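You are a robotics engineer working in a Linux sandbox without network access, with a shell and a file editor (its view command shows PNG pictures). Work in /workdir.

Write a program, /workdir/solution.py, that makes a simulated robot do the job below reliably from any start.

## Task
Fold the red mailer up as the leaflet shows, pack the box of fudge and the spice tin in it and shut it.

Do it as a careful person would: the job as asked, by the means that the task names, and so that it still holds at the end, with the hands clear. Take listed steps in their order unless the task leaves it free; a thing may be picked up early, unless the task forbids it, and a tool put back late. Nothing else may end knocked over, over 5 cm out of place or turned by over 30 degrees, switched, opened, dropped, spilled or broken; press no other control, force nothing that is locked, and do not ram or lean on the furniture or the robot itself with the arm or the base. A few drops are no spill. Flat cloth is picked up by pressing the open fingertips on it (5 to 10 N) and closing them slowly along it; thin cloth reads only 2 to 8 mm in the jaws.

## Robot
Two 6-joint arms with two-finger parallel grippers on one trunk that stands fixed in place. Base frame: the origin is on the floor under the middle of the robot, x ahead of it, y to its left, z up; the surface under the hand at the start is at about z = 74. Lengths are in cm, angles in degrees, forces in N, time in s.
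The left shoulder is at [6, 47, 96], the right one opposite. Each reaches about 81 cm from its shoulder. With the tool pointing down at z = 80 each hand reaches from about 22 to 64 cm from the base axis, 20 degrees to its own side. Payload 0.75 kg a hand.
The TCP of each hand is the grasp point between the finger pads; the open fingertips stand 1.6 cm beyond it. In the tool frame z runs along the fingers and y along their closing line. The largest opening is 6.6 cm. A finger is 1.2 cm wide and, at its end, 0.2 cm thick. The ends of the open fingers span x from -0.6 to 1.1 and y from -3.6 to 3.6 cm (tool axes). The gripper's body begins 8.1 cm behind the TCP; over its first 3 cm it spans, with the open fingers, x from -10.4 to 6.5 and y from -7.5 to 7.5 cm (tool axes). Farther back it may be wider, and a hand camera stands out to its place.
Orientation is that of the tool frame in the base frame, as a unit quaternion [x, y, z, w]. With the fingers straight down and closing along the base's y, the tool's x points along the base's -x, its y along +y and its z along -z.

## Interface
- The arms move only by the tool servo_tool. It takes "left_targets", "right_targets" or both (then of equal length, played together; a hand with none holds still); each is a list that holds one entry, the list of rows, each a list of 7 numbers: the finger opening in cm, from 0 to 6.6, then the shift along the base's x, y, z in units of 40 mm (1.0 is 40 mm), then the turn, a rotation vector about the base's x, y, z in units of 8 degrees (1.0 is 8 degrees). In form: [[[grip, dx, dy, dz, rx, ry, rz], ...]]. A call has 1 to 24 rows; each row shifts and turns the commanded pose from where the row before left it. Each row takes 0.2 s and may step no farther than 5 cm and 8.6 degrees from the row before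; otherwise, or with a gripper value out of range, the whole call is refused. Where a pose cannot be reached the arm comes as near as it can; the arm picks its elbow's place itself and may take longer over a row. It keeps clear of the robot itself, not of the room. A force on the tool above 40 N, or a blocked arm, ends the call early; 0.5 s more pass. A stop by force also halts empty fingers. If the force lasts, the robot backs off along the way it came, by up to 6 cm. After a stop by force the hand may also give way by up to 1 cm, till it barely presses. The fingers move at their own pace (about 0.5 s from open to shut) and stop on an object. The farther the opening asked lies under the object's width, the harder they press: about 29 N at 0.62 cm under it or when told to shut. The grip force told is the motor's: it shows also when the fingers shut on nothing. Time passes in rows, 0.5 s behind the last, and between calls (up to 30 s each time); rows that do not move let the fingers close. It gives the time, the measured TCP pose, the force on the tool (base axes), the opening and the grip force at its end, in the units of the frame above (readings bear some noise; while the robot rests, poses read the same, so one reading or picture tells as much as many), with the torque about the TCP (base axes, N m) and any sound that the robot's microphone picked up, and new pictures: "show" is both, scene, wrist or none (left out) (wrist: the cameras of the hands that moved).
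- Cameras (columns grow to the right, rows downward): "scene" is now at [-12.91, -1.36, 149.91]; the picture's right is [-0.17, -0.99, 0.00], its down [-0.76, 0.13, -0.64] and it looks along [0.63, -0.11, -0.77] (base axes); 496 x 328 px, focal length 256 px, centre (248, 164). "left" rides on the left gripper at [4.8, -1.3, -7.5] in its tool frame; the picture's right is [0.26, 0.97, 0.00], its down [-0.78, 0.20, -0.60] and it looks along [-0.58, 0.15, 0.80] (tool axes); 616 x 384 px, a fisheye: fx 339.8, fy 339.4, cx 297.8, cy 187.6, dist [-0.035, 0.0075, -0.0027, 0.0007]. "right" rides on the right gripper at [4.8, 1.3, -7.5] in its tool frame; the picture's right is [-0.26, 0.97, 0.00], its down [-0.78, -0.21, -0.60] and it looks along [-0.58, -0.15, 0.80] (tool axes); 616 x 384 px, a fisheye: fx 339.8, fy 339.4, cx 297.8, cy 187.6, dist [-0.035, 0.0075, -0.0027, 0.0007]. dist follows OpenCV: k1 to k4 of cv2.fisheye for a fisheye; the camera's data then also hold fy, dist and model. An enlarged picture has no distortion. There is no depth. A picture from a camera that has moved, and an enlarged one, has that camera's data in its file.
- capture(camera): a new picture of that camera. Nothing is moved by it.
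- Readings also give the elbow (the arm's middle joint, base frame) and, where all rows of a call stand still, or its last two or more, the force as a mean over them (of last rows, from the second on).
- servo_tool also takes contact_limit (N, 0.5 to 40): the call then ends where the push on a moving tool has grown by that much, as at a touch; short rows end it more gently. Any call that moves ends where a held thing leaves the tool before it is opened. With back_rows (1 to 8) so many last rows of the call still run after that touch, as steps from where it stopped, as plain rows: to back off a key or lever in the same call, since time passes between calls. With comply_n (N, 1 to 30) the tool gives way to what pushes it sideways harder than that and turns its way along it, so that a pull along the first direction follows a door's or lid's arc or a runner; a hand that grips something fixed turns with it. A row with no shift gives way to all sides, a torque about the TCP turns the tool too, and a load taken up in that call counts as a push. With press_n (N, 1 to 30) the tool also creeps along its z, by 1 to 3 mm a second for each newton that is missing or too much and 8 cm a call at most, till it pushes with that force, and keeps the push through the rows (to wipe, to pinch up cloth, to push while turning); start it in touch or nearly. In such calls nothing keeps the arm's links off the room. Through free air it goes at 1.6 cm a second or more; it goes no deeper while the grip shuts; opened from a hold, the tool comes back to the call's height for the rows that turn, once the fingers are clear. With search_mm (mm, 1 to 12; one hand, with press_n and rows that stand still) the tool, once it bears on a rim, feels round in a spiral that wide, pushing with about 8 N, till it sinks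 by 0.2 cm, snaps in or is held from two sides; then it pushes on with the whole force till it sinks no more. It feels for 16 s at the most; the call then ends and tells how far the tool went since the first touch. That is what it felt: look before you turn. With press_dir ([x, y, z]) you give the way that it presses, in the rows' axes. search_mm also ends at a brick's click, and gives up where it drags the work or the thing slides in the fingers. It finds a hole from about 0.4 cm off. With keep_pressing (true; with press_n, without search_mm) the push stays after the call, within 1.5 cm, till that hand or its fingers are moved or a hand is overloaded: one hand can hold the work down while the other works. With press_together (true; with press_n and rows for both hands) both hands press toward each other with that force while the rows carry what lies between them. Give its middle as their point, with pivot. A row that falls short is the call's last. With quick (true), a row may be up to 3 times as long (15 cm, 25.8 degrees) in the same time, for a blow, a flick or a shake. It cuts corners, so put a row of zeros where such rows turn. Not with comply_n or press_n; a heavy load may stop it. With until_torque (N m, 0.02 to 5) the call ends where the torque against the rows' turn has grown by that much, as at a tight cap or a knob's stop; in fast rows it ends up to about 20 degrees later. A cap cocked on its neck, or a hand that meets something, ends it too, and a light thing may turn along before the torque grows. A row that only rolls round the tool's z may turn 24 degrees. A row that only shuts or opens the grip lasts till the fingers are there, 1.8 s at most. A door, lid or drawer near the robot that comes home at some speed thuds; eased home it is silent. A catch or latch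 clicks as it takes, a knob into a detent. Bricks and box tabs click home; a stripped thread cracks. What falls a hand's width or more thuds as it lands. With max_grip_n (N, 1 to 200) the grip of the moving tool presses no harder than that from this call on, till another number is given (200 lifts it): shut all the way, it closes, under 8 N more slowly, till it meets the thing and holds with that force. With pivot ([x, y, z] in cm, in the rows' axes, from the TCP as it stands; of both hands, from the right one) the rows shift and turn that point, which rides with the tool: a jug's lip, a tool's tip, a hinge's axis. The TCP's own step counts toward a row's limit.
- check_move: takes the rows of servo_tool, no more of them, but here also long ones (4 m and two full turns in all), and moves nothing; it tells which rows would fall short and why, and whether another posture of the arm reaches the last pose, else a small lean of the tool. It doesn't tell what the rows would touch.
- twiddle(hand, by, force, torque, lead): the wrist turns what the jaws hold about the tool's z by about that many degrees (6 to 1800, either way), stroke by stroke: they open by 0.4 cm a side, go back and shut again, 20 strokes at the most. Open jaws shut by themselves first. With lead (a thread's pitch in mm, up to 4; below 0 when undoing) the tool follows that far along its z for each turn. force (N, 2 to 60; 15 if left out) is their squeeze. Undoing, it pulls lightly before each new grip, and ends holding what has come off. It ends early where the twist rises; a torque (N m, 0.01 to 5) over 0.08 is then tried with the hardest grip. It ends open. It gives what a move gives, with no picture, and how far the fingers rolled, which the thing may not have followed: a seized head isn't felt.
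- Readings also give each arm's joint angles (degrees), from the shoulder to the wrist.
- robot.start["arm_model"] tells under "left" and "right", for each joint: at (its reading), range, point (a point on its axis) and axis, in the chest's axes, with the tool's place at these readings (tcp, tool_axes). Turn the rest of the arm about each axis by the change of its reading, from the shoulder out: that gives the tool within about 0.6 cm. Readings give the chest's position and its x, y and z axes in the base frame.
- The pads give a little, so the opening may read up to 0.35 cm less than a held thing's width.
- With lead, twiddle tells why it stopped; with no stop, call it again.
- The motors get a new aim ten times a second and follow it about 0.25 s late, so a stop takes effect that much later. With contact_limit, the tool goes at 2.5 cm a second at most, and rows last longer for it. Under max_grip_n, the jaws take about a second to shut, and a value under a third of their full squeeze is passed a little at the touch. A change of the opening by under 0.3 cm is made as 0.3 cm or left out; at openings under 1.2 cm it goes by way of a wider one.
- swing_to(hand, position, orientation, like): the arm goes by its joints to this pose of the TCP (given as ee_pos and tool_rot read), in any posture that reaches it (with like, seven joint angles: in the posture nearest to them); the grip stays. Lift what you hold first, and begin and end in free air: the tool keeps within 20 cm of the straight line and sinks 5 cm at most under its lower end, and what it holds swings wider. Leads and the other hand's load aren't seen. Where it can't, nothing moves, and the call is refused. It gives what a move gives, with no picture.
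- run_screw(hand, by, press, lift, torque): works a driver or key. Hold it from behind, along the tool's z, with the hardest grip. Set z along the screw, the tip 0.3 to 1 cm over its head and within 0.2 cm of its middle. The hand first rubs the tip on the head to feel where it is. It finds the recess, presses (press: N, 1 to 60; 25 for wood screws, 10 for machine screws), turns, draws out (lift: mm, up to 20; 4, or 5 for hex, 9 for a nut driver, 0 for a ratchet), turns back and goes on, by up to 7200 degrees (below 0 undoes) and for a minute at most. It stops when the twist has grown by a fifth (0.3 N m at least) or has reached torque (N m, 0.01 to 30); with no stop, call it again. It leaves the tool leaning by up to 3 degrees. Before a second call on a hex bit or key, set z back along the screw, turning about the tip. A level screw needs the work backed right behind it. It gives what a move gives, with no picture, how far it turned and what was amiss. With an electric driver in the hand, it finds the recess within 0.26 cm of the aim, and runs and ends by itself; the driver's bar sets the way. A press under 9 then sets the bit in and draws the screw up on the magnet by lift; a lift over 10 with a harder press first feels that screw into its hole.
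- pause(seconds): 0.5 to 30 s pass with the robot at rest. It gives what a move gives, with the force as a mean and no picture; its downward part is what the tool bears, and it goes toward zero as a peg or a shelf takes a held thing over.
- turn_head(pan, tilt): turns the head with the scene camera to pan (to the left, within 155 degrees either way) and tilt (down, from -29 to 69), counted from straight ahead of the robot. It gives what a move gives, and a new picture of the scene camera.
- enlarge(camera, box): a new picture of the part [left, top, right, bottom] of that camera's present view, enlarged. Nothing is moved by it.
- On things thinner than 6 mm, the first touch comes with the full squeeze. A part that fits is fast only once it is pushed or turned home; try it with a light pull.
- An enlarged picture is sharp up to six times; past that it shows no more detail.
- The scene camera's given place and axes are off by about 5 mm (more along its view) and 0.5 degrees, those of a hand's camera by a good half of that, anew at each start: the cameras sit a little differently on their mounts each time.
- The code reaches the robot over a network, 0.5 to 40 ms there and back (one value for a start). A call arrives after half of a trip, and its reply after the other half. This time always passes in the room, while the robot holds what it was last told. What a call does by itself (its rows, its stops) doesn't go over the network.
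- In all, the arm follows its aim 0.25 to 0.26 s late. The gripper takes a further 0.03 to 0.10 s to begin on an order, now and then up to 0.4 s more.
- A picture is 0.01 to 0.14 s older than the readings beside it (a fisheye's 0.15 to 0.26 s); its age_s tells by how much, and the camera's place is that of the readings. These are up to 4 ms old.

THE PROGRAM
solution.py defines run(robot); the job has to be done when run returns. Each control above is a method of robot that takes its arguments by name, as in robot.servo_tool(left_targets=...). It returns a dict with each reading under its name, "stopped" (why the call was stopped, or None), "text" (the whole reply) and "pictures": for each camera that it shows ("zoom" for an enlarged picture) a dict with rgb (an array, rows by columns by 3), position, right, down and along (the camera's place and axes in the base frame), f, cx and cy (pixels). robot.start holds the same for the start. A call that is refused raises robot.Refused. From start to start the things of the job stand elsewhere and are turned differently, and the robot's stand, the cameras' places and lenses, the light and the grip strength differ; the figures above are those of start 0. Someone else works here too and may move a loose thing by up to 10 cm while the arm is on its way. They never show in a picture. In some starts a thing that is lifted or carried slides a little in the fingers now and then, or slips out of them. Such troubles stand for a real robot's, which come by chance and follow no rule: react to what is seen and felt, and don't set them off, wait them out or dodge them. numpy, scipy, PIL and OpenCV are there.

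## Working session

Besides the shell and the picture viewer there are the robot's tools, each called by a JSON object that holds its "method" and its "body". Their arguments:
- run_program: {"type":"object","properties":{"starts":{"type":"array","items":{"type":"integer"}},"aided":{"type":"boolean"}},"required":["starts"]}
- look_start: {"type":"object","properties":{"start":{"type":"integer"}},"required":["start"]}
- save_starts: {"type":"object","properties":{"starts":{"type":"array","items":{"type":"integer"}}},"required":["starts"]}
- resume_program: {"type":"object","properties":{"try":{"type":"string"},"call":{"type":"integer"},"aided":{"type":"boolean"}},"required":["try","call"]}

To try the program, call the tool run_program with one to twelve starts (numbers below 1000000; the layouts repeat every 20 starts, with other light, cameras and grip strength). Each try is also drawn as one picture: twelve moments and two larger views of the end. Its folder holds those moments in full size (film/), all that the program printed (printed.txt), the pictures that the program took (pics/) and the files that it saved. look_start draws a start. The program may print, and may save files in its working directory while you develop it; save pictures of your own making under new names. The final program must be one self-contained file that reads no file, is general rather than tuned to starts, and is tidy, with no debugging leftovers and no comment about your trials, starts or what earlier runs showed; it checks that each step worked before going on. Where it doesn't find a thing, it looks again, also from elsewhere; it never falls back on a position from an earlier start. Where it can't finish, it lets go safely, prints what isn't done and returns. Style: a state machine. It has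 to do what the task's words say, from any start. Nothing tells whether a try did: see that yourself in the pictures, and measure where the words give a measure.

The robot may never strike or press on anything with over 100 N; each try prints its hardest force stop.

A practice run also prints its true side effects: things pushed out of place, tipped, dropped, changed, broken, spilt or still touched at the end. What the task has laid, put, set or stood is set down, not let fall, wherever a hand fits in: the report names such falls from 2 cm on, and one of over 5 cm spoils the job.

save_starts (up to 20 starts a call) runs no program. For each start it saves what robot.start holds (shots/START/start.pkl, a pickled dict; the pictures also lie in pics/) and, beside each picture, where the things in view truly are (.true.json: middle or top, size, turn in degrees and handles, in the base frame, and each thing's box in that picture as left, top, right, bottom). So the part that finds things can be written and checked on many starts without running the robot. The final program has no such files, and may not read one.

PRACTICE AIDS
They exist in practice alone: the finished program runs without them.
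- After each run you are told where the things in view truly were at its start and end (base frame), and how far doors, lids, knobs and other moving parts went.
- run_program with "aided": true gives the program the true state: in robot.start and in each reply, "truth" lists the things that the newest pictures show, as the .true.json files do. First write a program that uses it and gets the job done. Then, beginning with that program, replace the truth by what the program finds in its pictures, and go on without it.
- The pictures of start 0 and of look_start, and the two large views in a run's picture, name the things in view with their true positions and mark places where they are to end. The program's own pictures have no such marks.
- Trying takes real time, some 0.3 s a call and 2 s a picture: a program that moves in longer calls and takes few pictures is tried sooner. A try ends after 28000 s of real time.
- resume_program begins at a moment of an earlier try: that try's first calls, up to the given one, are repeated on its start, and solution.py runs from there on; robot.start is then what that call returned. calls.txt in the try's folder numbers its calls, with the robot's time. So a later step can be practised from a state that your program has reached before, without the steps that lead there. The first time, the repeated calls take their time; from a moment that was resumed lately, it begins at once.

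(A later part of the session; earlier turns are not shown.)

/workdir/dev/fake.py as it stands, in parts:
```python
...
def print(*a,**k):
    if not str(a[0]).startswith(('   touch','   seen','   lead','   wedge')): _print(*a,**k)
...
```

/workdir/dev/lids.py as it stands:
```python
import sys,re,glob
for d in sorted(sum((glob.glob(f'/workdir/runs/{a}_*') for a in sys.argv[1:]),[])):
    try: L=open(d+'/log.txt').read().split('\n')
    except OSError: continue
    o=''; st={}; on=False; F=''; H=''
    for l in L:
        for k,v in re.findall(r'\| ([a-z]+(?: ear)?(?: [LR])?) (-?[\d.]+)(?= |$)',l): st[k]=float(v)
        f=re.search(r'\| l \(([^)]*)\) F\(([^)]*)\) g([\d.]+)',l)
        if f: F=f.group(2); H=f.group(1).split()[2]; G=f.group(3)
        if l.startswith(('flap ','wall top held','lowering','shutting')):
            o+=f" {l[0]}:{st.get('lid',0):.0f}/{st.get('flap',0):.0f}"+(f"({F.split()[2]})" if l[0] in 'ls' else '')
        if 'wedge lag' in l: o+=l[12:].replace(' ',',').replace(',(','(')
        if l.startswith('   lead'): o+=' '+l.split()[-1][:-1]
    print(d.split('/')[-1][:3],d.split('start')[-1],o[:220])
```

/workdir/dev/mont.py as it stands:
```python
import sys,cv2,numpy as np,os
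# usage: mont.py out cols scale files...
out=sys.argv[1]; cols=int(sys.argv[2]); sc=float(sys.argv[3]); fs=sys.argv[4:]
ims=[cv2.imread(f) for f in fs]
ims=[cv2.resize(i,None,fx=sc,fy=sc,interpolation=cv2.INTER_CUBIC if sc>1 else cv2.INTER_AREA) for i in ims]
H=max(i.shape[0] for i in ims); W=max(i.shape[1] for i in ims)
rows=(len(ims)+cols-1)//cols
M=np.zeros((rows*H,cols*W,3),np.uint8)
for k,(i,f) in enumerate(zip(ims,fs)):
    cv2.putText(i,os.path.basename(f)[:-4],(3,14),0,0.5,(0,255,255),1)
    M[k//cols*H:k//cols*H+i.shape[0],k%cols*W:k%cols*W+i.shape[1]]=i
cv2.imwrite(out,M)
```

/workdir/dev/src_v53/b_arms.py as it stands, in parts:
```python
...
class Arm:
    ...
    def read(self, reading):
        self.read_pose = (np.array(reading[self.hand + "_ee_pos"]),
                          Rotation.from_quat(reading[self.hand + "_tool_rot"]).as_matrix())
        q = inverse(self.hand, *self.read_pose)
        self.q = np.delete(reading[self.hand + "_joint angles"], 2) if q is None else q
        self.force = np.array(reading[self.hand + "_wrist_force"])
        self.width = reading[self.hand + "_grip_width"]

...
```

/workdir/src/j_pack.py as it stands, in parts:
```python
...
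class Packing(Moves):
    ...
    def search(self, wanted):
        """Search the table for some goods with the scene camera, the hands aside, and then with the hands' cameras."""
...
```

```bash
cd /workdir; sed -i "s/F=''; H=''/F='0 0 0'; H=''/" dev/lids.py; python3 dev/lids.py 050 051 052 053
```

```text
050 100  f:1/112(0.13,-0.09,0.24) w:3/106 -0.52 l:47/111(0) -0.05 l:58/113(0) -0.31 l:67/114(0) s:68/105(0) s:86/93(0)
050 101 
050 102 
050 104  f:0/117(0.42,-0.32,0.25) w:3/111 -0.38 l:51/113(0) -0.28 l:62/110(0) -0.28 l:73/105(0) s:73/103(0) s:91/89(0)
050 105  f:1/109(0.14,-0.26,0.14) w:5/104 f:1/111(0.01,-0.12,0.04) w:8/103 -0.62 l:48/110(0) -0.02 l:57/112(0) -0.20 l:64/115(0) s:64/106(0) s:78/100(0)
050 106  f:1/120(0.05,-0.17,0.13) w:3/110 -0.33 l:51/112(0) -0.33 l:58/114(0) -0.33 l:70/110(0) s:71/104(0) s:88/92(0)
050 107 
050 110  f:0/115(0.16,-0.32,0.22) w:3/111 -0.39 l:48/114(0) -0.05 l:60/114(0) -0.00 l:72/108(0) s:70/104(0) s:87/93(0)
050 111  f:0/123(0.01,-0.26,0.15) w:3/112 -1.15 l:44/114(0) -1.15 l:51/114(0) -1.15 l:69/106(0) -1.11 l:62/108(0) -1.11 l:62/113(0) -1.11 l:66/115(0) -1.10 l:54/111(0) -1.10 l:59/112(0) -1.10 l:66/112(0)
050 112  f:1/124(0.12,-0.27,-0.04) w:4/116 -0.02 l:53/111(0) -0.10 l:62/112(0) -0.09 l:74/101(0) s:74/102(0) s:89/91(0)
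050 114  f:1/108(0.09,-0.30,0.42) w:3/101 -0.73 l:47/111(0) -0.26 l:57/111(0) -0.35 l:66/113(0) s:67/105(0) s:85/95(0)
050 117  f:1/112(0.25,-0.29,0.33) w:4/105 -0.66 l:50/113(0) -0.43 l:59/114(0) 0.07 l:72/105(0) s:71/103(0) s:85/95(0)
051 107  f:1/110(0.18,-0.04,0.28) w:4/102 -0.14 l:48/108(0) -0.14 l:57/109(0) -0.24 l:67/109(0) s:67/105(0) s:85/94(0)
052 121  f:-0/122(0.05,-0.24,0.01) w:3/114 -0.49 l:51/115(0) -0.49 l:62/115(0) -0.23 l:74/114(0) s:74/102(0) s:91/88(0)
052 122  f:0/110(0.24,-0.22,0.34) w:4/104 -0.56 l:48/114(0) -0.56 l:56/114(0) -0.36 l:67/114(0) s:66/105(0) s:86/94(0)
052 123  f:-0/116(0.22,-0.04,0.50) w:5/109 -0.49 l:54/110(0) -0.49 l:64/107(0) -0.00 l:78/99(0) s:77/100(0) s:90/90(0)
052 125  f:0/111(0.39,-0.07,0.26) f:2/110(0.08,-0.16,0.14) w:4/106 -0.37 l:48/110(0) -0.02 l:59/110(0) -0.13 l:68/108(0) s:68/105(0) s:86/94(0)
052 126  f:0/116(0.19,-0.15,0.17) w:4/108 -0.49 l:48/115(0) -0.15 l:59/115(0) -0.23 l:69/115(0) s:66/105(0) s:86/94(0)
052 127  f:0/115(0.14,-0.08,0.33) w:4/107 -0.34 l:49/115(0) -0.34 l:59/115(0) -0.19 l:72/112(0) s:68/105(0) s:86/94(0)
052 129  f:-0/114(0.32,-0.08,0.21) f:2/109(0.10,-0.27,0.39) w:6/105 -0.26 l:50/112(0) -0.34 l:60/112(0) -0.03 l:73/106(0) s:71/103(0) s:86/94(0)
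052 131  f:-0/122(0.03,-0.08,0.22) w:3/112 -0.45 l:50/114(0) -0.45 l:59/114(0) -0.05 l:74/107(0) s:71/103(0) s:87/92(0)
052 134  f:0/116(0.27,-0.26,0.35) w:4/108 -0.46 l:50/115(0) -0.46 l:59/115(0) -0.19 l:71/113(0) s:69/104(0) s:88/91(0)
052 135  f:-0/123(0.10,-0.02,0.01) w:2/112 -0.35 l:48/115(0) -0.55 l:59/115(0) -0.67 l:68/115(0) s:72/103(0) s:91/88(0)
052 141  f:1/118(0.15,-0.26,0.10) w:4/110 -0.39 l:52/115(0) -0.23 l:61/115(0) 0.01 l:73/106(0) s:70/104(0) s:86/93(0)
052 145  f:-1/118(0.31,-0.04,0.14) w:3/112 -0.49 l:49/115(0) -0.49 l:59/113(0) -0.18 l:70/108(0) s:68/105(0) s:86/94(0)
053 140  f:0/110(0.09,-0.32,0.29) w:4/101 -0.35 l:48/113(0) -0.26 l:55/114(0) -0.26 l:66/111(0) s:66/105(0) s:85/94(0)
053 144  f:0/111(0.23,-0.26,0.21) w:4/104 -0.50 l:47/113(0) -0.35 l:56/115(0) -0.19 l:67/115(0) s:67/105(0) s:85/95(0)
053 148  f:0/115(0.01,-0.23,0.27) w:4/108 -0.40 l:49/114(0) -0.43 l:59/114(0) -0.43 l:70/114(0) s:71/104(0) s:90/90(0)
053 149  f:-1/118(0.22,-0.21,0.25) w:4/110 -0.11 l:51/111(0) -0.23 l:61/112(0) -0.13 l:72/110(0) s:71/103(0) s:88/91(0)
053 150  f:0/114(0.29,-0.21,0.18) w:3/108 -0.40 l:47/114(0) -0.30 l:57/112(0) -0.30 l:67/111(0) s:68/104(0) s:87/93(0)
053 152  f:0/104(0.28,-0.16,0.27) w:4/93 -0.32 l:44/107(0) -0.32 l:51/111(0) -0.69 l:59/114(0) s:59/106(0) s:65/105(0)
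053 153  f:-0/118(0.07,-0.27,0.31) w:3/108 -0.34 l:50/115(0) -0.23 l:57/115(0) -0.33 l:71/115(0) s:71/104(0) s:88/92(0)
053 154  f:-0/117(0.34,-0.23,0.23) w:4/108 -0.68 l:50/111(0) -0.05 l:61/110(0) -0.05 l:69/111(0) s:68/104(0) s:86/93(0)
053 156 
053 157  f:1/116(0.20,-0.06,0.26) w:4/110 -0.65 l:48/115(0) -0.52 l:60/115(0) -0.52 l:71/115(0) s:72/103(0) s:91/88(0)
053 158 
053 159 
```

```bash
cd /workdir; cat > dev/lids2.py <<'E'
import sys,re,glob,numpy as np
for d in sorted(sum((glob.glob(f'/workdir/runs/{a}*') for a in sys.argv[1:]),[])):
    try: L=open(d+'/log.txt').read().split('\n')
    except OSError: continue
    o=''; st={}; P={}
    for l in L:
        for k,v in re.findall(r'\| ([a-z]+(?: ear)?(?: [LR])?) (-?[\d.]+)(?= |$)',l): st[k]=float(v)
        for h,p,F,g in re.findall(r'\| ([lr]) \(([^)]*)\) F\(([^)]*)\) g([\d.]+)',l): P[h]=(np.array(p.split(),float),F,g)
        m=re.search(r'M=\(([^)]*)\)',l)
        if m: M=np.array(m.group(1).split(','),float)
        if l.startswith(('flap ','wall top held','lowering','shutting')):
            a=np.radians(M[3]); h='r' if l[0]=='w' else 'l'; p=P[h][0]-[M[0],M[1],0]; u=p[0]*np.cos(a)+p[1]*np.sin(a); v=-p[0]*np.sin(a)+p[1]*np.cos(a)
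            o+=f" {l[0]}:{u:.1f},{v:.1f},{p[2]:.1f}"+(f"({P['l'][1].split()[2]}/{P['r'][1].split()[2]})" if l[0] in 'ls' else '')
    if o: print(d.split('start')[-1],f'{M[0]:.0f},{M[1]:.0f},{M[3]:.0f}',o[:220])
E
python3 dev/lids2.py 053 052_start12 | cut -c1-200; ls runs/053_start152/pics | awk -F_ '$1>600 && $1<670' | grep png | tr '\n' ' '
```

```text
601_zoom.png 602_right.png 616_zoom.png 617_zoom.png 624_zoom.png 631_zoom.png 637_zoom.png 642_zoom.png 644_zoom.png 646_zoom.png 650_zoom.png 654_zoom.png 656_zoom.png 658_zoom.png 662_zoom.png Traceback (most recent call last):
  File "/workdir/dev/lids2.py", line 12, in <module>
    a=np.radians(M[3]); h='r' if l[0]=='w' else 'l'; p=P[h][0]-[M[0],M[1],0]; u=p[0]*np.cos(a)+p[1]*np.sin(a); v=-p[0]*np.sin(a)+p[1]*np.cos(a)
                                                       ~^^^
KeyError: 'l'
```

```bash
cd /workdir; grep -m3 -e "^flap " -e "^lowering" runs/053_start140/log.txt | cut -c1-260; cat dev/l.sh; python3 dev/mont.py /tmp/m.png 2 1.4 runs/053_start152/pics/{601_zoom,602_right,616_zoom,624_zoom}.png
```

```text
flap t=984.2 | l (39.39 7.19 16.11) e(0.09 -0.32 0.29) F(4 -2 3) g3.51 || dge=(36.6, 12.7, 75.4, -11.0, 1) || tin=(35.3, 6.7, 75.5, -145.0, 1) || M=(35.5, 8.8, 74.4, -101.0, 1) | flap 110.2 | lid 0.1
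lowering t=1006.1 | l (34.33 8.47 10.82) e(-0.33 -0.58 0.25) F(-0 -6 2) g3.95 | r (32.66 0.95 7.32) e(0.07 0.09 -0.04) F(-4 -3 16) g0.47 || dge=(36.9, 13.1, 75.2, -10.0, 0) || tin=(35.6, 7.0, 75.2, -145.0, 0) || M=(36.0, 9.3, 74.1, -100.0, 0) | back 90.9 | fla
lowering t=1011.7 | l (34.25 8.66 9.49) e(0.22 -0.10 0.24) F(2 2 1) g4.47 | flap 114.4 | lid 55.2
#!/bin/bash
# l.sh RUNDIR [from-mark [to-mark]]: log without noise
f=/workdir/runs/$1/log.txt
if [ -n "$3" ]; then sed -n "/MARK $2/,/MARK $3/p" $f; elif [ -n "$2" ]; then sed -n "/MARK $2/,\$p" $f; else cat $f; fi | grep -v -e '^  File' -e '^ t=[0-9.]*$' -e '^    [a-zA-Z~^(]' -e '^     *[~^]' -e '^      risen' -e '   touch' -e 'height corr' -e 'held thing left' -e '^   .servo_tool' | sed -e 's/ e([-0-9. ]*)//g' -e 's/ mis=0.0[0-9]//' -e 's/\.0, /, /g' | cut -c1-${W:-220}
```

View /tmp/m.png

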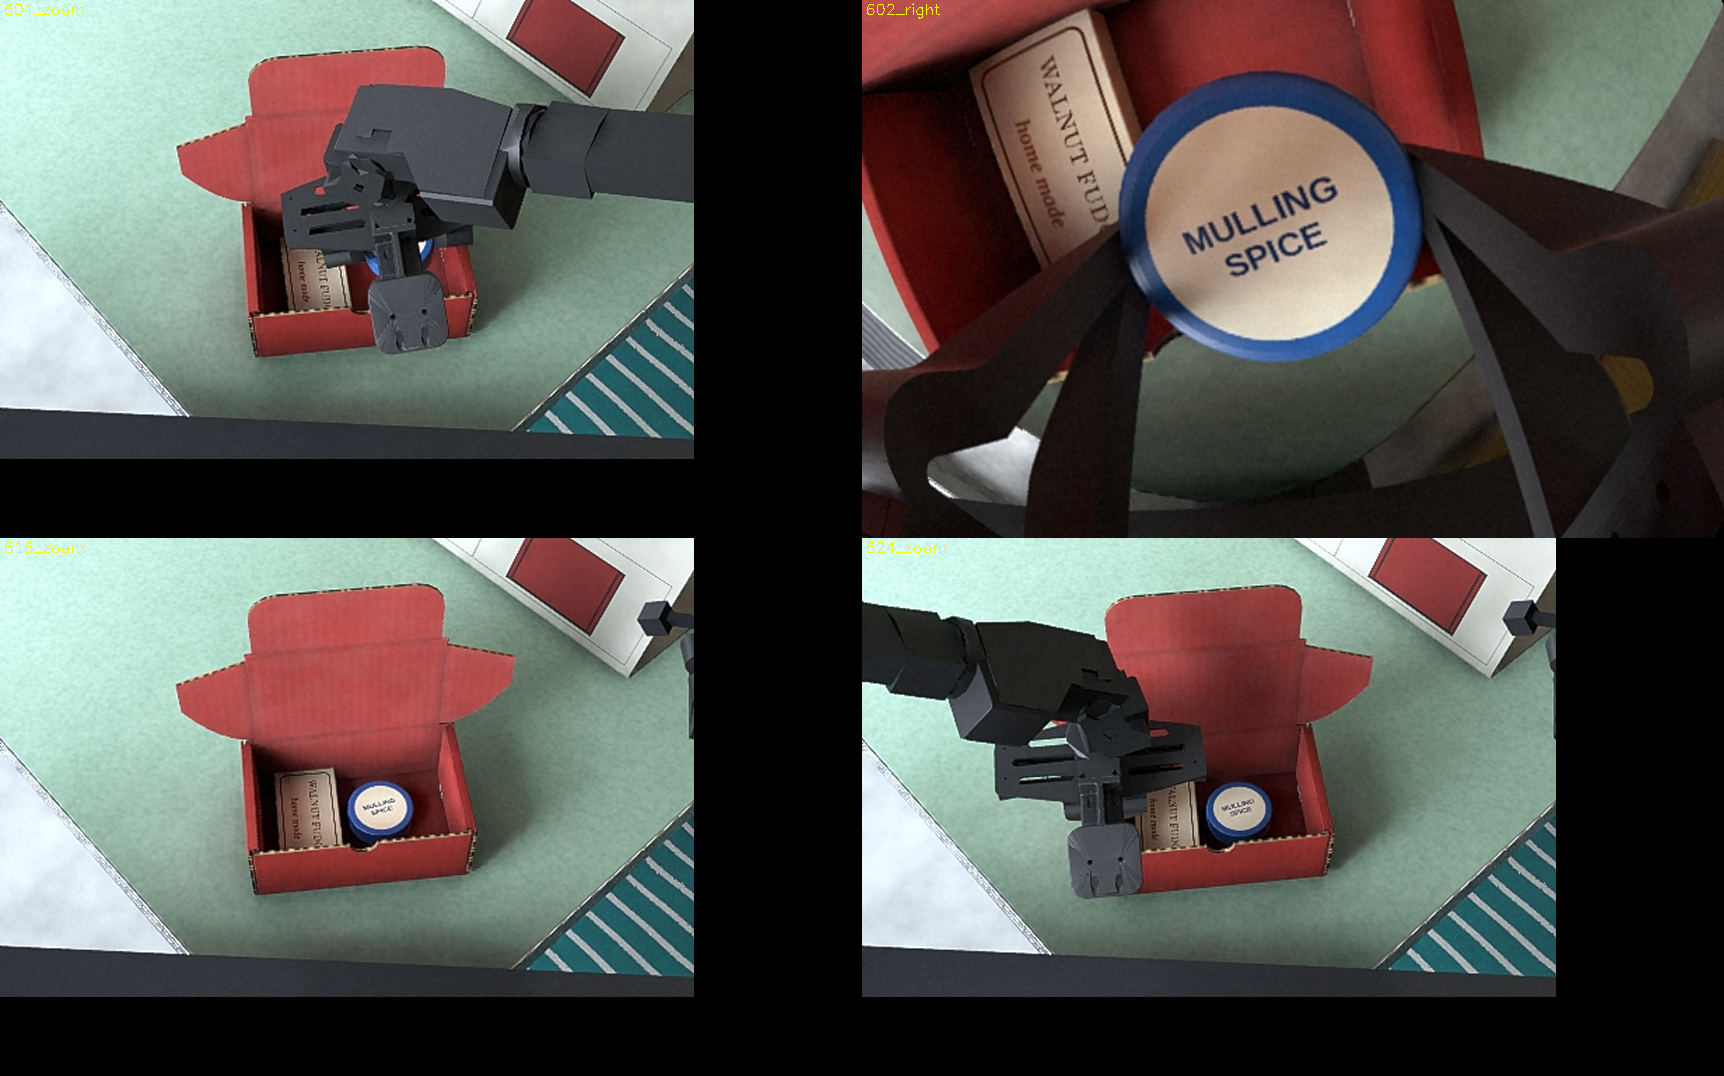

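```bash
cd /workdir; sed -i 's/(\[^)\]\*)\\) F/([^)]*)\\) e\\([^)]*\\) F/' dev/lids2.py dev/lids.py; python3 dev/lids2.py 053 052_start12 | cut -c1-200; ls runs/053_start152/pics | awk -F_ '$1>660 && $1<760' | grep png | tr '\n' ' '
```

```text
121 36,9,-97  f:0.6,3.4,15.8 w:8.5,-2.3,6.1 l:1.2,-2.3,10.9(3/16) l:1.0,-2.4,9.4(9/16) l:0.9,-2.2,7.9(4/16) s:1.2,-3.6,8.3(4/16) s:1.3,-5.0,7.3(3/16)
122 36,7,-101  f:0.8,3.4,16.2 w:8.6,-2.3,7.1 l:1.1,-2.3,10.7(2/15) l:1.0,-2.4,9.5(8/17) l:0.9,-2.2,7.9(-0/17) s:1.1,-3.2,8.4(2/17) s:1.2,-4.5,7.4(4/17)
123 36,14,-86  f:0.7,4.3,16.3 w:8.6,-1.6,7.5 l:1.3,-1.8,10.8(8/15) l:1.2,-2.0,9.4(6/15) l:1.3,-1.9,7.9(-2/15) s:1.4,-3.6,8.5(1/15) s:1.4,-4.7,7.6(1/17)
125 36,10,-86  f:0.5,3.3,16.1 f:0.7,3.1,16.0 w:8.2,-2.2,7.1 l:1.0,-2.6,10.9(2/15) l:0.8,-2.8,9.4(2/15) l:0.9,-2.5,7.9(7/15) s:1.0,-3.8,8.4(3/15) s:1.0,-5.1,7.5(4/15)
126 35,9,-97  f:0.3,3.1,16.0 w:8.3,-2.1,7.7 l:0.7,-2.3,11.0(2/17) l:0.4,-2.5,9.5(1/17) l:0.7,-2.2,8.0(2/16) s:0.7,-3.5,8.6(3/16) s:0.8,-4.8,7.6(4/16)
127 35,8,-105  f:0.6,4.3,16.2 w:8.8,-1.2,7.1 l:1.3,-1.3,10.9(1/17) l:1.2,-1.5,9.5(8/17) l:1.1,-1.2,7.9(0/16) s:1.2,-2.5,8.6(2/16) s:1.2,-3.7,7.7(4/16)
129 38,13,-90  f:0.6,3.6,16.0 f:1.0,3.3,16.2 w:8.7,-2.3,6.8 l:0.9,-2.2,10.9(-0/14) l:0.9,-2.4,9.5(7/14) l:0.8,-2.3,8.0(-1/14) s:1.2,-3.6,8.6(2/17) s:1.1,-4.8,7.7(4/17)
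140 36,9,-99  f:0.8,4.1,16.1 w:8.8,-1.9,7.4 l:1.1,-1.5,10.8(2/16) l:0.9,-1.6,9.5(1/16) l:1.2,-1.6,8.0(6/16) s:1.2,-2.9,8.6(2/16) s:1.3,-4.2,7.4(3/16)
144 36,6,-107  f:0.2,3.9,16.0 w:8.2,-1.6,7.0 l:0.5,-1.8,10.9(0/16) l:0.4,-1.9,9.5(0/16) l:0.3,-1.6,7.9(1/16) s:0.6,-3.1,8.4(2/16) s:0.6,-4.3,7.5(4/16)
148 35,7,-102  f:0.7,2.9,16.1 w:8.4,-2.6,7.4 l:0.7,-2.8,10.8(1/17) l:0.7,-2.8,9.4(7/17) l:0.8,-2.5,8.0(6/17) s:0.9,-4.0,8.2(2/17) s:1.0,-5.2,7.2(3/17)
149 35,9,-103  f:0.3,3.3,16.1 w:8.4,-2.6,7.3 l:0.9,-2.6,11.0(-0/18) l:0.8,-2.8,9.4(4/18) l:0.7,-2.6,8.0(-0/18) s:1.0,-4.0,8.6(2/18) s:1.1,-5.3,7.5(3/18)
150 32,8,-102  f:0.8,3.7,16.0 w:8.6,-2.3,6.7 l:1.2,-1.9,10.9(2/17) l:1.1,-2.3,9.5(-1/17) l:1.1,-2.0,8.0(6/17) s:1.1,-3.2,8.4(3/17) s:1.2,-4.5,7.4(4/17)
152 33,6,-98  f:0.0,3.9,16.1 w:7.8,-1.9,6.7 l:0.3,-1.8,10.9(5/14) l:0.1,-1.8,9.5(6/14) l:0.1,-1.4,8.0(12/13) s:0.3,-2.3,8.3(4/13) s:0.3,-2.6,8.4(15/19)
153 36,6,-108  f:-0.1,3.0,16.1 w:8.0,-2.6,7.4 l:0.7,-2.9,10.9(2/16) l:0.6,-2.9,9.6(0/16) l:0.5,-2.8,7.9(6/16) s:0.8,-4.2,8.4(2/16) s:0.9,-5.3,7.4(5/16)
154 35,9,-101  f:0.3,4.0,16.1 w:8.3,-2.0,7.5 l:0.7,-1.9,10.9(2/16) l:0.5,-2.1,9.3(3/16) l:0.7,-1.9,8.0(6/16) s:0.8,-3.0,8.5(2/16) s:0.9,-4.2,7.6(5/16)
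157 36,6,-101  f:0.0,3.4,16.1 w:8.2,-1.6,7.1 l:0.5,-2.0,11.0(4/17) l:0.3,-2.3,9.4(1/17) l:0.2,-2.0,7.9(6/17) s:0.3,-3.2,8.2(3/17) s:0.5,-4.5,7.1(5/17)
662_zoom.png 673_zoom.png 677_right.png 678_zoom.png 701_zoom.png 713_zoom.png 714_zoom.png 719_zoom.png 721_zoom.png 733_zoom.png 734_zoom.png 739_zoom.png 741_zoom.png 752_zoom.png 753_zoom.png 758_zoom.png 
```

```bash
cd /workdir; python3 dev/mont.py /tmp/m.png 3 1.25 runs/053_start152/pics/{662_zoom,673_zoom,677_right,678_zoom,701_zoom,713_zoom}.png; ls runs/053_start152/film; grep -n "shutting\|lowering" runs/053_start152/log.txt | cut -c1-150
```

```text
00_0s.png
01_34s.png
02_77s.png
03_137s.png
04_214s.png
05_349s.png
06_508s.png
07_626s.png
08_766s.png
09_887s.png
10_1046s.png
11_1250s.png
324:lowering t=1074.8 | l (31.58 6.23 10.88) e(-0.43 -0.62 0.28) F(-3 -4 5) g3.93 | back 91.2 | flap 106.8 | inner R 86.4 | lid 44.5 | top R 94.0
326:lowering t=1077.2 | l (31.56 6.45 9.52) e(-0.23 -0.44 0.31) F(-4 -1 6) g4.45 | flap 110.7 | lid 51.3
328:lowering t=1082.6 | l (31.95 6.38 8.00) e(0.46 -0.21 0.70) F(-0 4 12) g5.30 | r (30.40 -1.21 6.63) e(-0.00 -0.06 -0.10) F(-3 -3 13) g0.26 | back 9
329:shutting t=1084.2 | l (30.86 6.50 8.32) e(0.83 -0.08 0.51) F(3 2 4) g6.60 || dge=(33.9, 10.3, 75.2, 172.0, 0) || tin=(33.5, 3.8, 75.2, -85.0, 0) |
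330:shutting t=1085.8 | l (30.56 6.51 8.44) e(1.68 -0.21 1.75) F(5 7 15) g6.60 | r (30.40 -1.17 6.59) e(-0.00 -0.03 -0.15) F(-6 -11 19) g0.10 | flap 1
```

View /tmp/m.png

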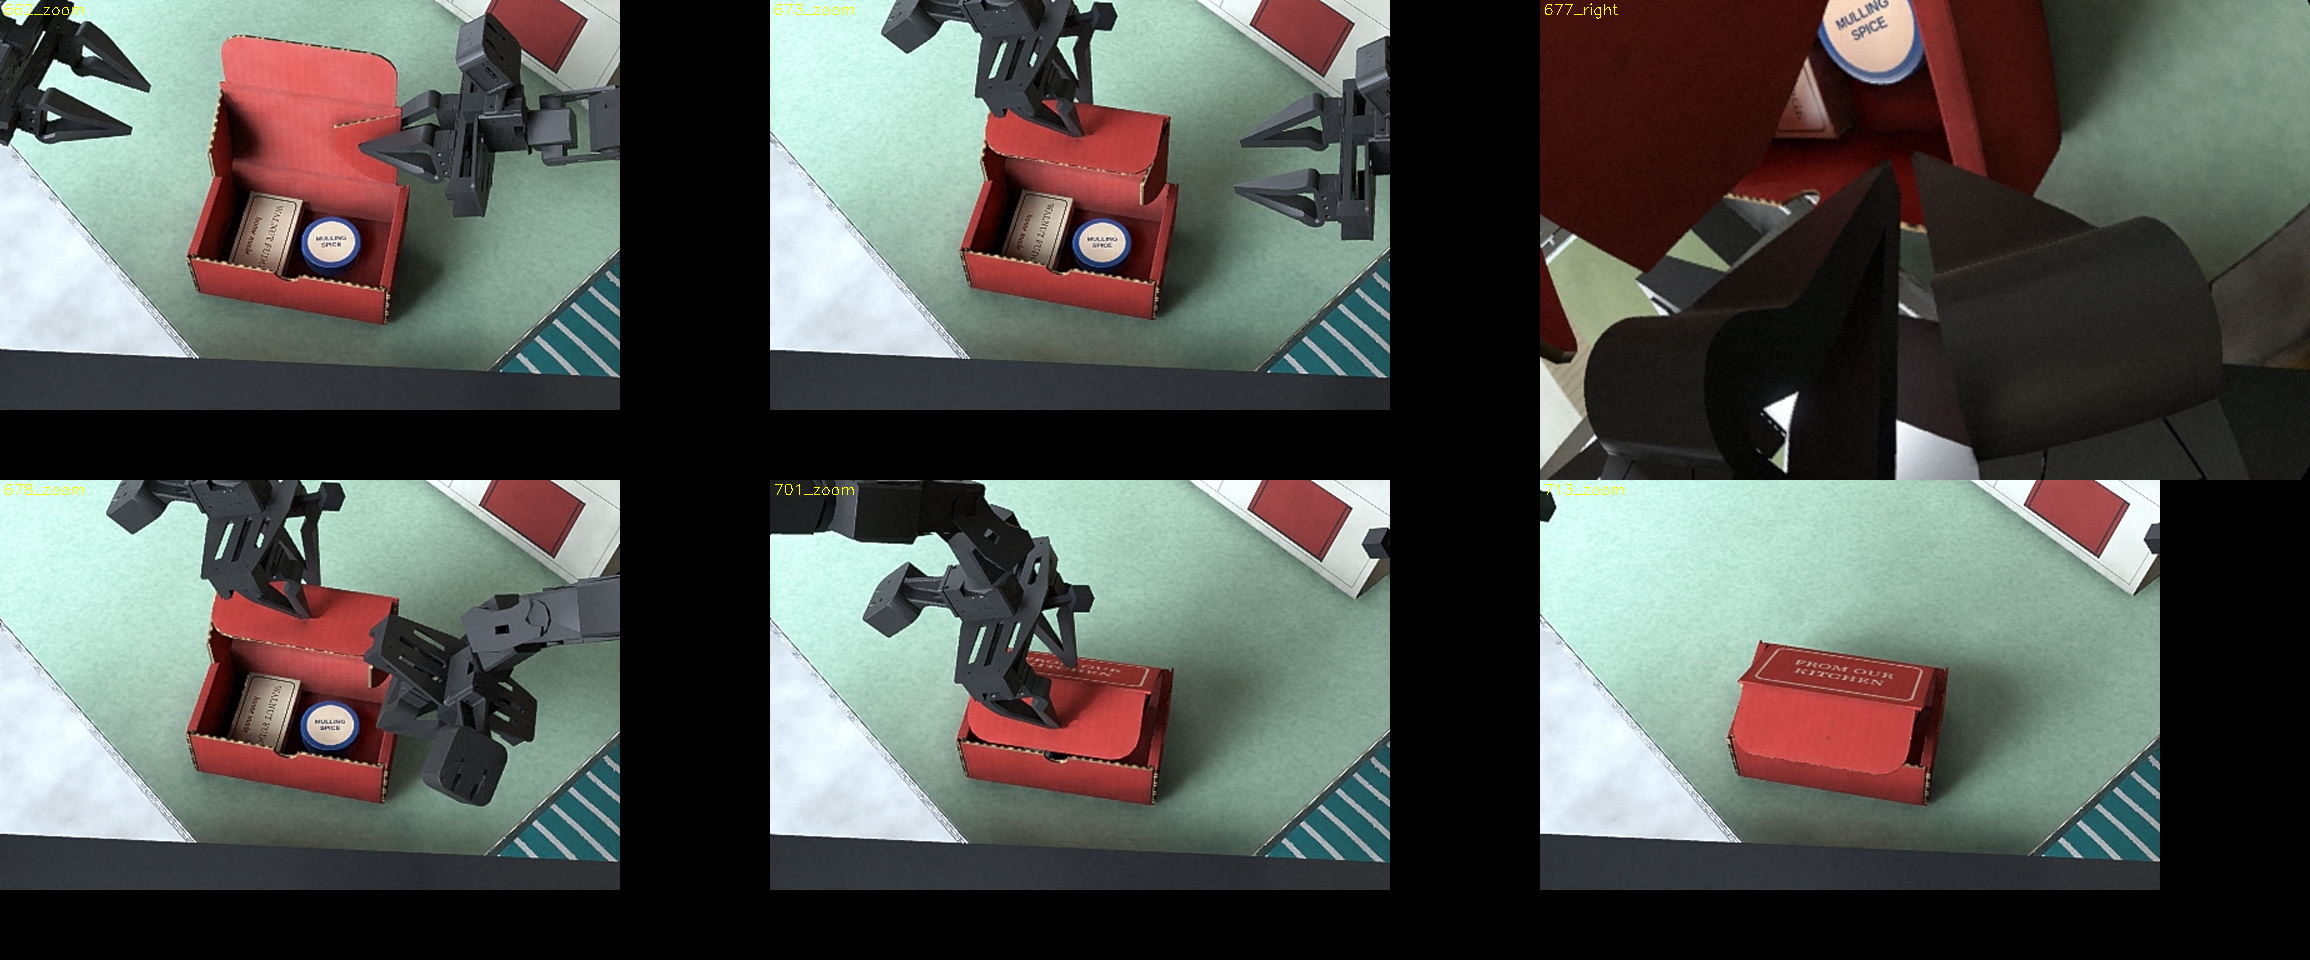

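```bash
cd /workdir; grep -n " 10[78][0-9]\.\| 1066\." runs/053_start152/calls.txt | cut -c1-260 | head -40; sed -n 318,334p runs/053_start152/log.txt | cut -c1-330; sed -n '/^class Rig/,/def insist/p' src/b_arms.py
```

```text
628:628 1066.4 s servo_tool
630:630 1071.2 s servo_tool
631:631 1072.3 s servo_tool
632:632 1073.7 s servo_tool
633:633 1074.8 s servo_tool
634:634 1077.2 s servo_tool
635:635 1079.1 s servo_tool
636:636 1080.3 s servo_tool
637:637 1081.5 s servo_tool
638:638 1082.6 s servo_tool
639:639 1084.2 s servo_tool
640:640 1085.8 s servo_tool
641:641 1086.8 s servo_tool
642:642 1088.5 s servo_tool
643:643 1089.7 s servo_tool
   wedge lag (0.28 -0.16 0.27)
lid left t=1055.4 | l (36.60 5.31 15.98) e(0.02 -0.19 0.16) F(2 -2 2) g3.43 | r (35.70 -8.59 12.72) e(0.00 0.00 0.00) F(3 2 -2) g5.04 || dge=(34.3, 10.1, 75.2, 171.0, 0) || tin=(33.7, 3.6, 75.2, -87.0, 0) || M=(33.4, 6.3, 74.1, -98.0, 0) | flap 95.6 | lid 4.2 | wing R 103.5
   look  33.49 6.58 -98.8 moved 0.64 0.01 -0.3 n=[200] mis=0.02  ERR 0.09 0.28 -0.8 
   look r 33.50 6.58 -98.5 moved 0.01 0.01 0.3 n=[175, 23] mis=0.03 (0.19 0.36 0.39) ERR 0.10 0.28 -0.5  | flap 94.3
wall top held t=1066.4 | l (36.51 5.34 16.11) e(-0.06 -0.16 0.29) F(1 -0 2) g3.43 | r (30.40 -1.15 6.73) e(0.00 0.00 0.00) F(-4 -4 14) g0.42 | back ear R 90.0 | flap 93.0 | front ear R 90.1 | inner R 88.1 | top R 92.2
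   lead (0.24 0.54 -0.32)
lowering t=1074.8 | l (31.58 6.23 10.88) e(-0.43 -0.62 0.28) F(-3 -4 5) g3.93 | back 91.2 | flap 106.8 | inner R 86.4 | lid 44.5 | top R 94.0
   lead (0.24 0.54 -0.32)
lowering t=1077.2 | l (31.56 6.45 9.52) e(-0.23 -0.44 0.31) F(-4 -1 6) g4.45 | flap 110.7 | lid 51.3
   lead (-0.26 0.26 -0.69)
lowering t=1082.6 | l (31.95 6.38 8.00) e(0.46 -0.21 0.70) F(-0 4 12) g5.30 | r (30.40 -1.21 6.63) e(-0.00 -0.06 -0.10) F(-3 -3 13) g0.26 | back 90.1 | flap 114.4 | lid 59.3
shutting t=1084.2 | l (30.86 6.50 8.32) e(0.83 -0.08 0.51) F(3 2 4) g6.60 || dge=(33.9, 10.3, 75.2, 172.0, 0) || tin=(33.5, 3.8, 75.2, -85.0, 0) || M=(33.2, 6.5, 74.1, -97.0, 0) | flap 106.0 | inner R 85.5 | lid 58.6 | top R 94.9 | wing R 107.3
shutting t=1085.8 | l (30.56 6.51 8.44) e(1.68 -0.21 1.75) F(5 7 15) g6.60 | r (30.40 -1.17 6.59) e(-0.00 -0.03 -0.15) F(-6 -11 19) g0.10 | flap 105.3 | lid 64.7
#### MARK press_home t 1101.1 call 647 wall 2814 cpu 25 (33.5 6.6 -98.5)
   look  33.17 6.66 -97.1 moved -0.33 0.08 1.4 n=[170] mis=0.00  ERR 0.07 0.16 -0.1  || dge=(33.8, 10.3, 75.3, 172.0, 0) || tin=(33.4, 3.8, 75.3, -85.0, 0) || M=(33.1, 6.5, 74.2, -97.0, 0) | back 91.0 | flap 77.2 | inner R 84.6 | lid 46.3 | wing R 103.3
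pressed t=1126.8 | l (29.38 7.07 6.41) e(-0.00 -0.00 -0.02) F(-0 -0 15) g0.00 | r (30.96 -21.74 20.29) e(-0.14 -0.26 0.18) F(-0 1 -1) g0.49 || dge=(33.8, 10.3, 75.2, 172.0, 0) || tin=(33.4, 3.8, 75.2, -86.0, 0) || M=(33.2, 6.5, 74.1, -97.0, 0) | flap 37.7 | front 91.2 | lid 87.0
   look  33.15 6.88 -97.6 moved -0.02 0.21 -0.6 n=[213] mis=0.00  ERR 0.05 0.28 0.4  || dge=(33.8, 10.5, 75.2, 171.0, 0) || tin=(33.2, 4.0, 75.2, -87.0, 0) || M=(33.1, 6.6, 74.1, -98.0, 0) | flap 54.1
class Rig:
    """Both arms and the cameras."""

    def __init__(self, robot):
        self.robot = robot
        self.reply, self.time = robot.start, robot.start["t"]
        self.arms = {hand: Arm(hand, robot.start) for hand in HANDS}
        self.clicks, self.pushes = 0, {}

    def __getitem__(self, hand):
        return self.arms[hand]

    def call(self, tool, **arguments):
        try:
            self.reply = getattr(self.robot, tool)(**arguments)
        except self.robot.Refused as refusal:
            for arm in self.arms.values():
                arm.halt(arm.grip)
            raise Trouble(f"the robot refused a call ({refusal})") from refusal
        self.pushes = {hand: push for hand, push in self.pushes.items() if hand + "_targets" not in arguments}
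        self.clicks += sum(line.count("click") for line in self.reply["text"].split("\n") if line.startswith("heard"))
        if "left_ee_pos" in self.reply:
            self.time = self.reply["t"]
            for arm in self.arms.values():
                arm.read(self.reply)
        return self.reply

    def hindrance(self, ways):
        """Why the hands cannot follow some ways, or None."""
        for hand, way in ways.items():
            if min(joint_margin(self[hand].joints(*pose[:2])) for pose in way) < -2:
                return f"a way is out of the {hand} hand's reach"
        limit = min(-0.2, hands_gap(self["left"].pose, self["right"].pose) - 0.2)
        for k in range(max(map(len, ways.values()))):
            if hands_gap(*[ways[hand][min(k, len(ways[hand]) - 1)] if hand in ways else self[hand].pose for hand in HANDS]) < limit:
                return "the hands would meet"
        return None

    def follow(self, ways, free=False, settle=0, carrying=False, **options):
        """Lead the hands through lists of true poses (p, R, opening), one pose a row.

        free says that the hands end in free air. Returns why the motion was stopped, or None.
        """
        count = max(map(len, ways.values()))
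        ways = {hand: list(way) + [way[-1]] * (count - len(way) + settle) for hand, way in ways.items()}
        if self.hindrance(ways):
            raise Trouble(self.hindrance(ways))
        aims, grips, rows, steps = {}, {}, {hand: [] for hand in ways}, []
        for hand, way in ways.items():
            self[hand].rest(self.time)
            aims[hand], grips[hand] = self[hand].aims(way), [self[hand].grip] + [pose[2] for pose in way]
        for k in range(count + settle + 1):
            parts = max(steps_between(self[h].sent, aims[h][k], ROW_SHIFT, ROW_TURN) for h in ways)
            steps += [k] * parts
            for hand in ways:
                arm, (p, R) = self[hand], aims[hand][k]
                row = [grips[hand][k], *((p - arm.sent[0]) / 4 / parts), *(to_rotvec(R @ arm.sent[1].T) / 8 / parts)]
                rows[hand] += [[float(x) for x in row]] * parts
                arm.sent, arm.grip = (p, R), grips[hand][k]
        size, show = int(np.ceil(len(steps) / np.ceil(len(steps) / 24))), options.pop("show", None)
        for first in range(0, len(steps), size):
            batch = {hand + "_targets": [rows[hand][first:first + size]] for hand in ways}
            if show and first + size >= len(steps):
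                batch["show"] = show
            reply = self.call("servo_tool", **batch, **options)
            stopped = reply["stopped"] or ("a move fell short" if "out of reach" in reply["text"] else None)
            if "the robot's body" in reply["text"]:
                for hand in ways:
                    self[hand].body_margin += 0.6
            if stopped:
                row = re.search(r"row (\d+)", stopped)
                done = steps[min(first + (int(row[1]) - 1 if row else 0), len(steps) - 1)]
                for hand in ways:
                    self[hand].halt(grips[hand][done])
                if "held thing" in stopped and not carrying:
                    done = min(max(1, done - 1), count + settle - 1)
                    return self.follow({hand: way[done:] for hand, way in ways.items()}, free, **options) if done else None
                if "contact_limit" not in options:
                    raise Trouble(stopped)
                break
        for hand in ways:
            arm = self[hand]
            arm.time = self.time
            if free or options.get("press_n"):
                arm.goal = arm.q.copy()
                arm.learn()
        return self.reply["stopped"]

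    def line(self, hand, *poses, step=1.0, turn=6.0, **options):
        """Straight lines from pose to pose."""
        return self.follow({hand: through([self[hand].target, *poses], step, turn)}, **options)

    def insist(self, hand, pose, lead):
```

```bash
cd /workdir; sed -i "s|(f\"({P\['l'\]\[1\].split()\[2\]}/{P\['r'\]\[1\].split()\[2\]})\" if l\[0\] in 'ls' else '')|f\"({P['r'][2]},{st.get('top R',0):.0f})\"|" dev/lids2.py; python3 dev/lids2.py 053 052 | sed -e 's/ f:[^ ]*//g' -e 's/ \([ls]\):[^(]*/ /g' | cut -c1-200
```

```text
121 36,9,-97  w:8.5,-2.3,6.1(0.63,85) (0.63,87) (0.67,87) (0.67,89) (0.67,89) (0.67,89)
122 36,7,-101  w:8.6,-2.3,7.1(0.48,80) (0.48,80) (0.44,80) (0.44,80) (0.44,80) (0.44,80)
123 36,14,-86  w:8.6,-1.6,7.5(0.38,80) (0.30,80) (0.30,80) (0.30,80) (0.30,80) (0.34,80)
125 36,10,-86  w:8.2,-2.2,7.1(0.57,81) (0.51,81) (0.51,81) (0.51,81) (0.51,81) (0.51,81)
126 35,9,-97  w:8.3,-2.1,7.7(0.50,80) (0.50,80) (0.50,80) (0.43,80) (0.43,80) (0.43,80)
127 35,8,-105  w:8.8,-1.2,7.1(0.43,81) (0.43,81) (0.43,81) (0.40,81) (0.40,81) (0.40,81)
129 38,13,-90  w:8.7,-2.3,6.8(0.46,80) (0.49,80) (0.49,80) (0.49,80) (0.49,80) (0.49,80)
131 34,7,-104  w:8.2,-2.0,7.7(0.44,80) (0.44,80) (0.44,80) (0.40,80) (0.40,80) (0.40,80)
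134 35,9,-100  w:8.3,-2.1,7.5(0.48,80) (0.43,80) (0.43,80) (0.43,80) (0.43,80) (0.43,80)
135 37,6,-105  w:8.3,-1.5,7.1(0.41,80) (0.41,80) (0.41,80) (0.30,80) (0.30,80) (0.30,80)
141 35,7,-102  w:8.8,-2.4,6.9(0.45,80) (0.38,80) (0.38,80) (0.38,80) (0.38,80) (0.38,80)
145 37,7,-105  w:8.7,-1.7,7.0(0.44,80) (0.36,80) (0.36,80) (0.36,80) (0.36,80) (0.36,80)
140 36,9,-99  w:8.8,-1.9,7.4(0.52,80) (0.47,80) (0.47,80) (0.47,80) (0.47,80) (0.47,80)
144 36,6,-107  w:8.2,-1.6,7.0(0.43,81) (0.54,81) (0.54,81) (0.54,81) (0.54,81) (0.54,81)
148 35,7,-102  w:8.4,-2.6,7.4(0.61,80) (0.61,80) (0.61,80) (0.61,80) (0.61,80) (0.61,80)
149 35,9,-103  w:8.4,-2.6,7.3(0.43,80) (0.35,80) (0.35,80) (0.35,80) (0.35,80) (0.35,80)
150 32,8,-102  w:8.6,-2.3,6.7(0.61,82) (0.61,84) (0.61,84) (0.61,84) (0.66,85) (0.66,85)
152 33,6,-98  w:7.8,-1.9,6.7(0.42,92) (0.42,94) (0.42,94) (0.26,94) (0.26,95) (0.10,95)
153 36,6,-108  w:8.0,-2.6,7.4(0.38,80) (0.31,80) (0.31,81) (0.31,81) (0.31,81) (0.31,81)
154 35,9,-101  w:8.3,-2.0,7.5(0.45,81) (0.45,81) (0.45,81) (0.38,81) (0.38,81) (0.38,81)
157 36,6,-101  w:8.2,-1.6,7.1(0.50,80) (0.50,80) (0.50,80) (0.50,80) (0.50,80) (0.50,80)
```

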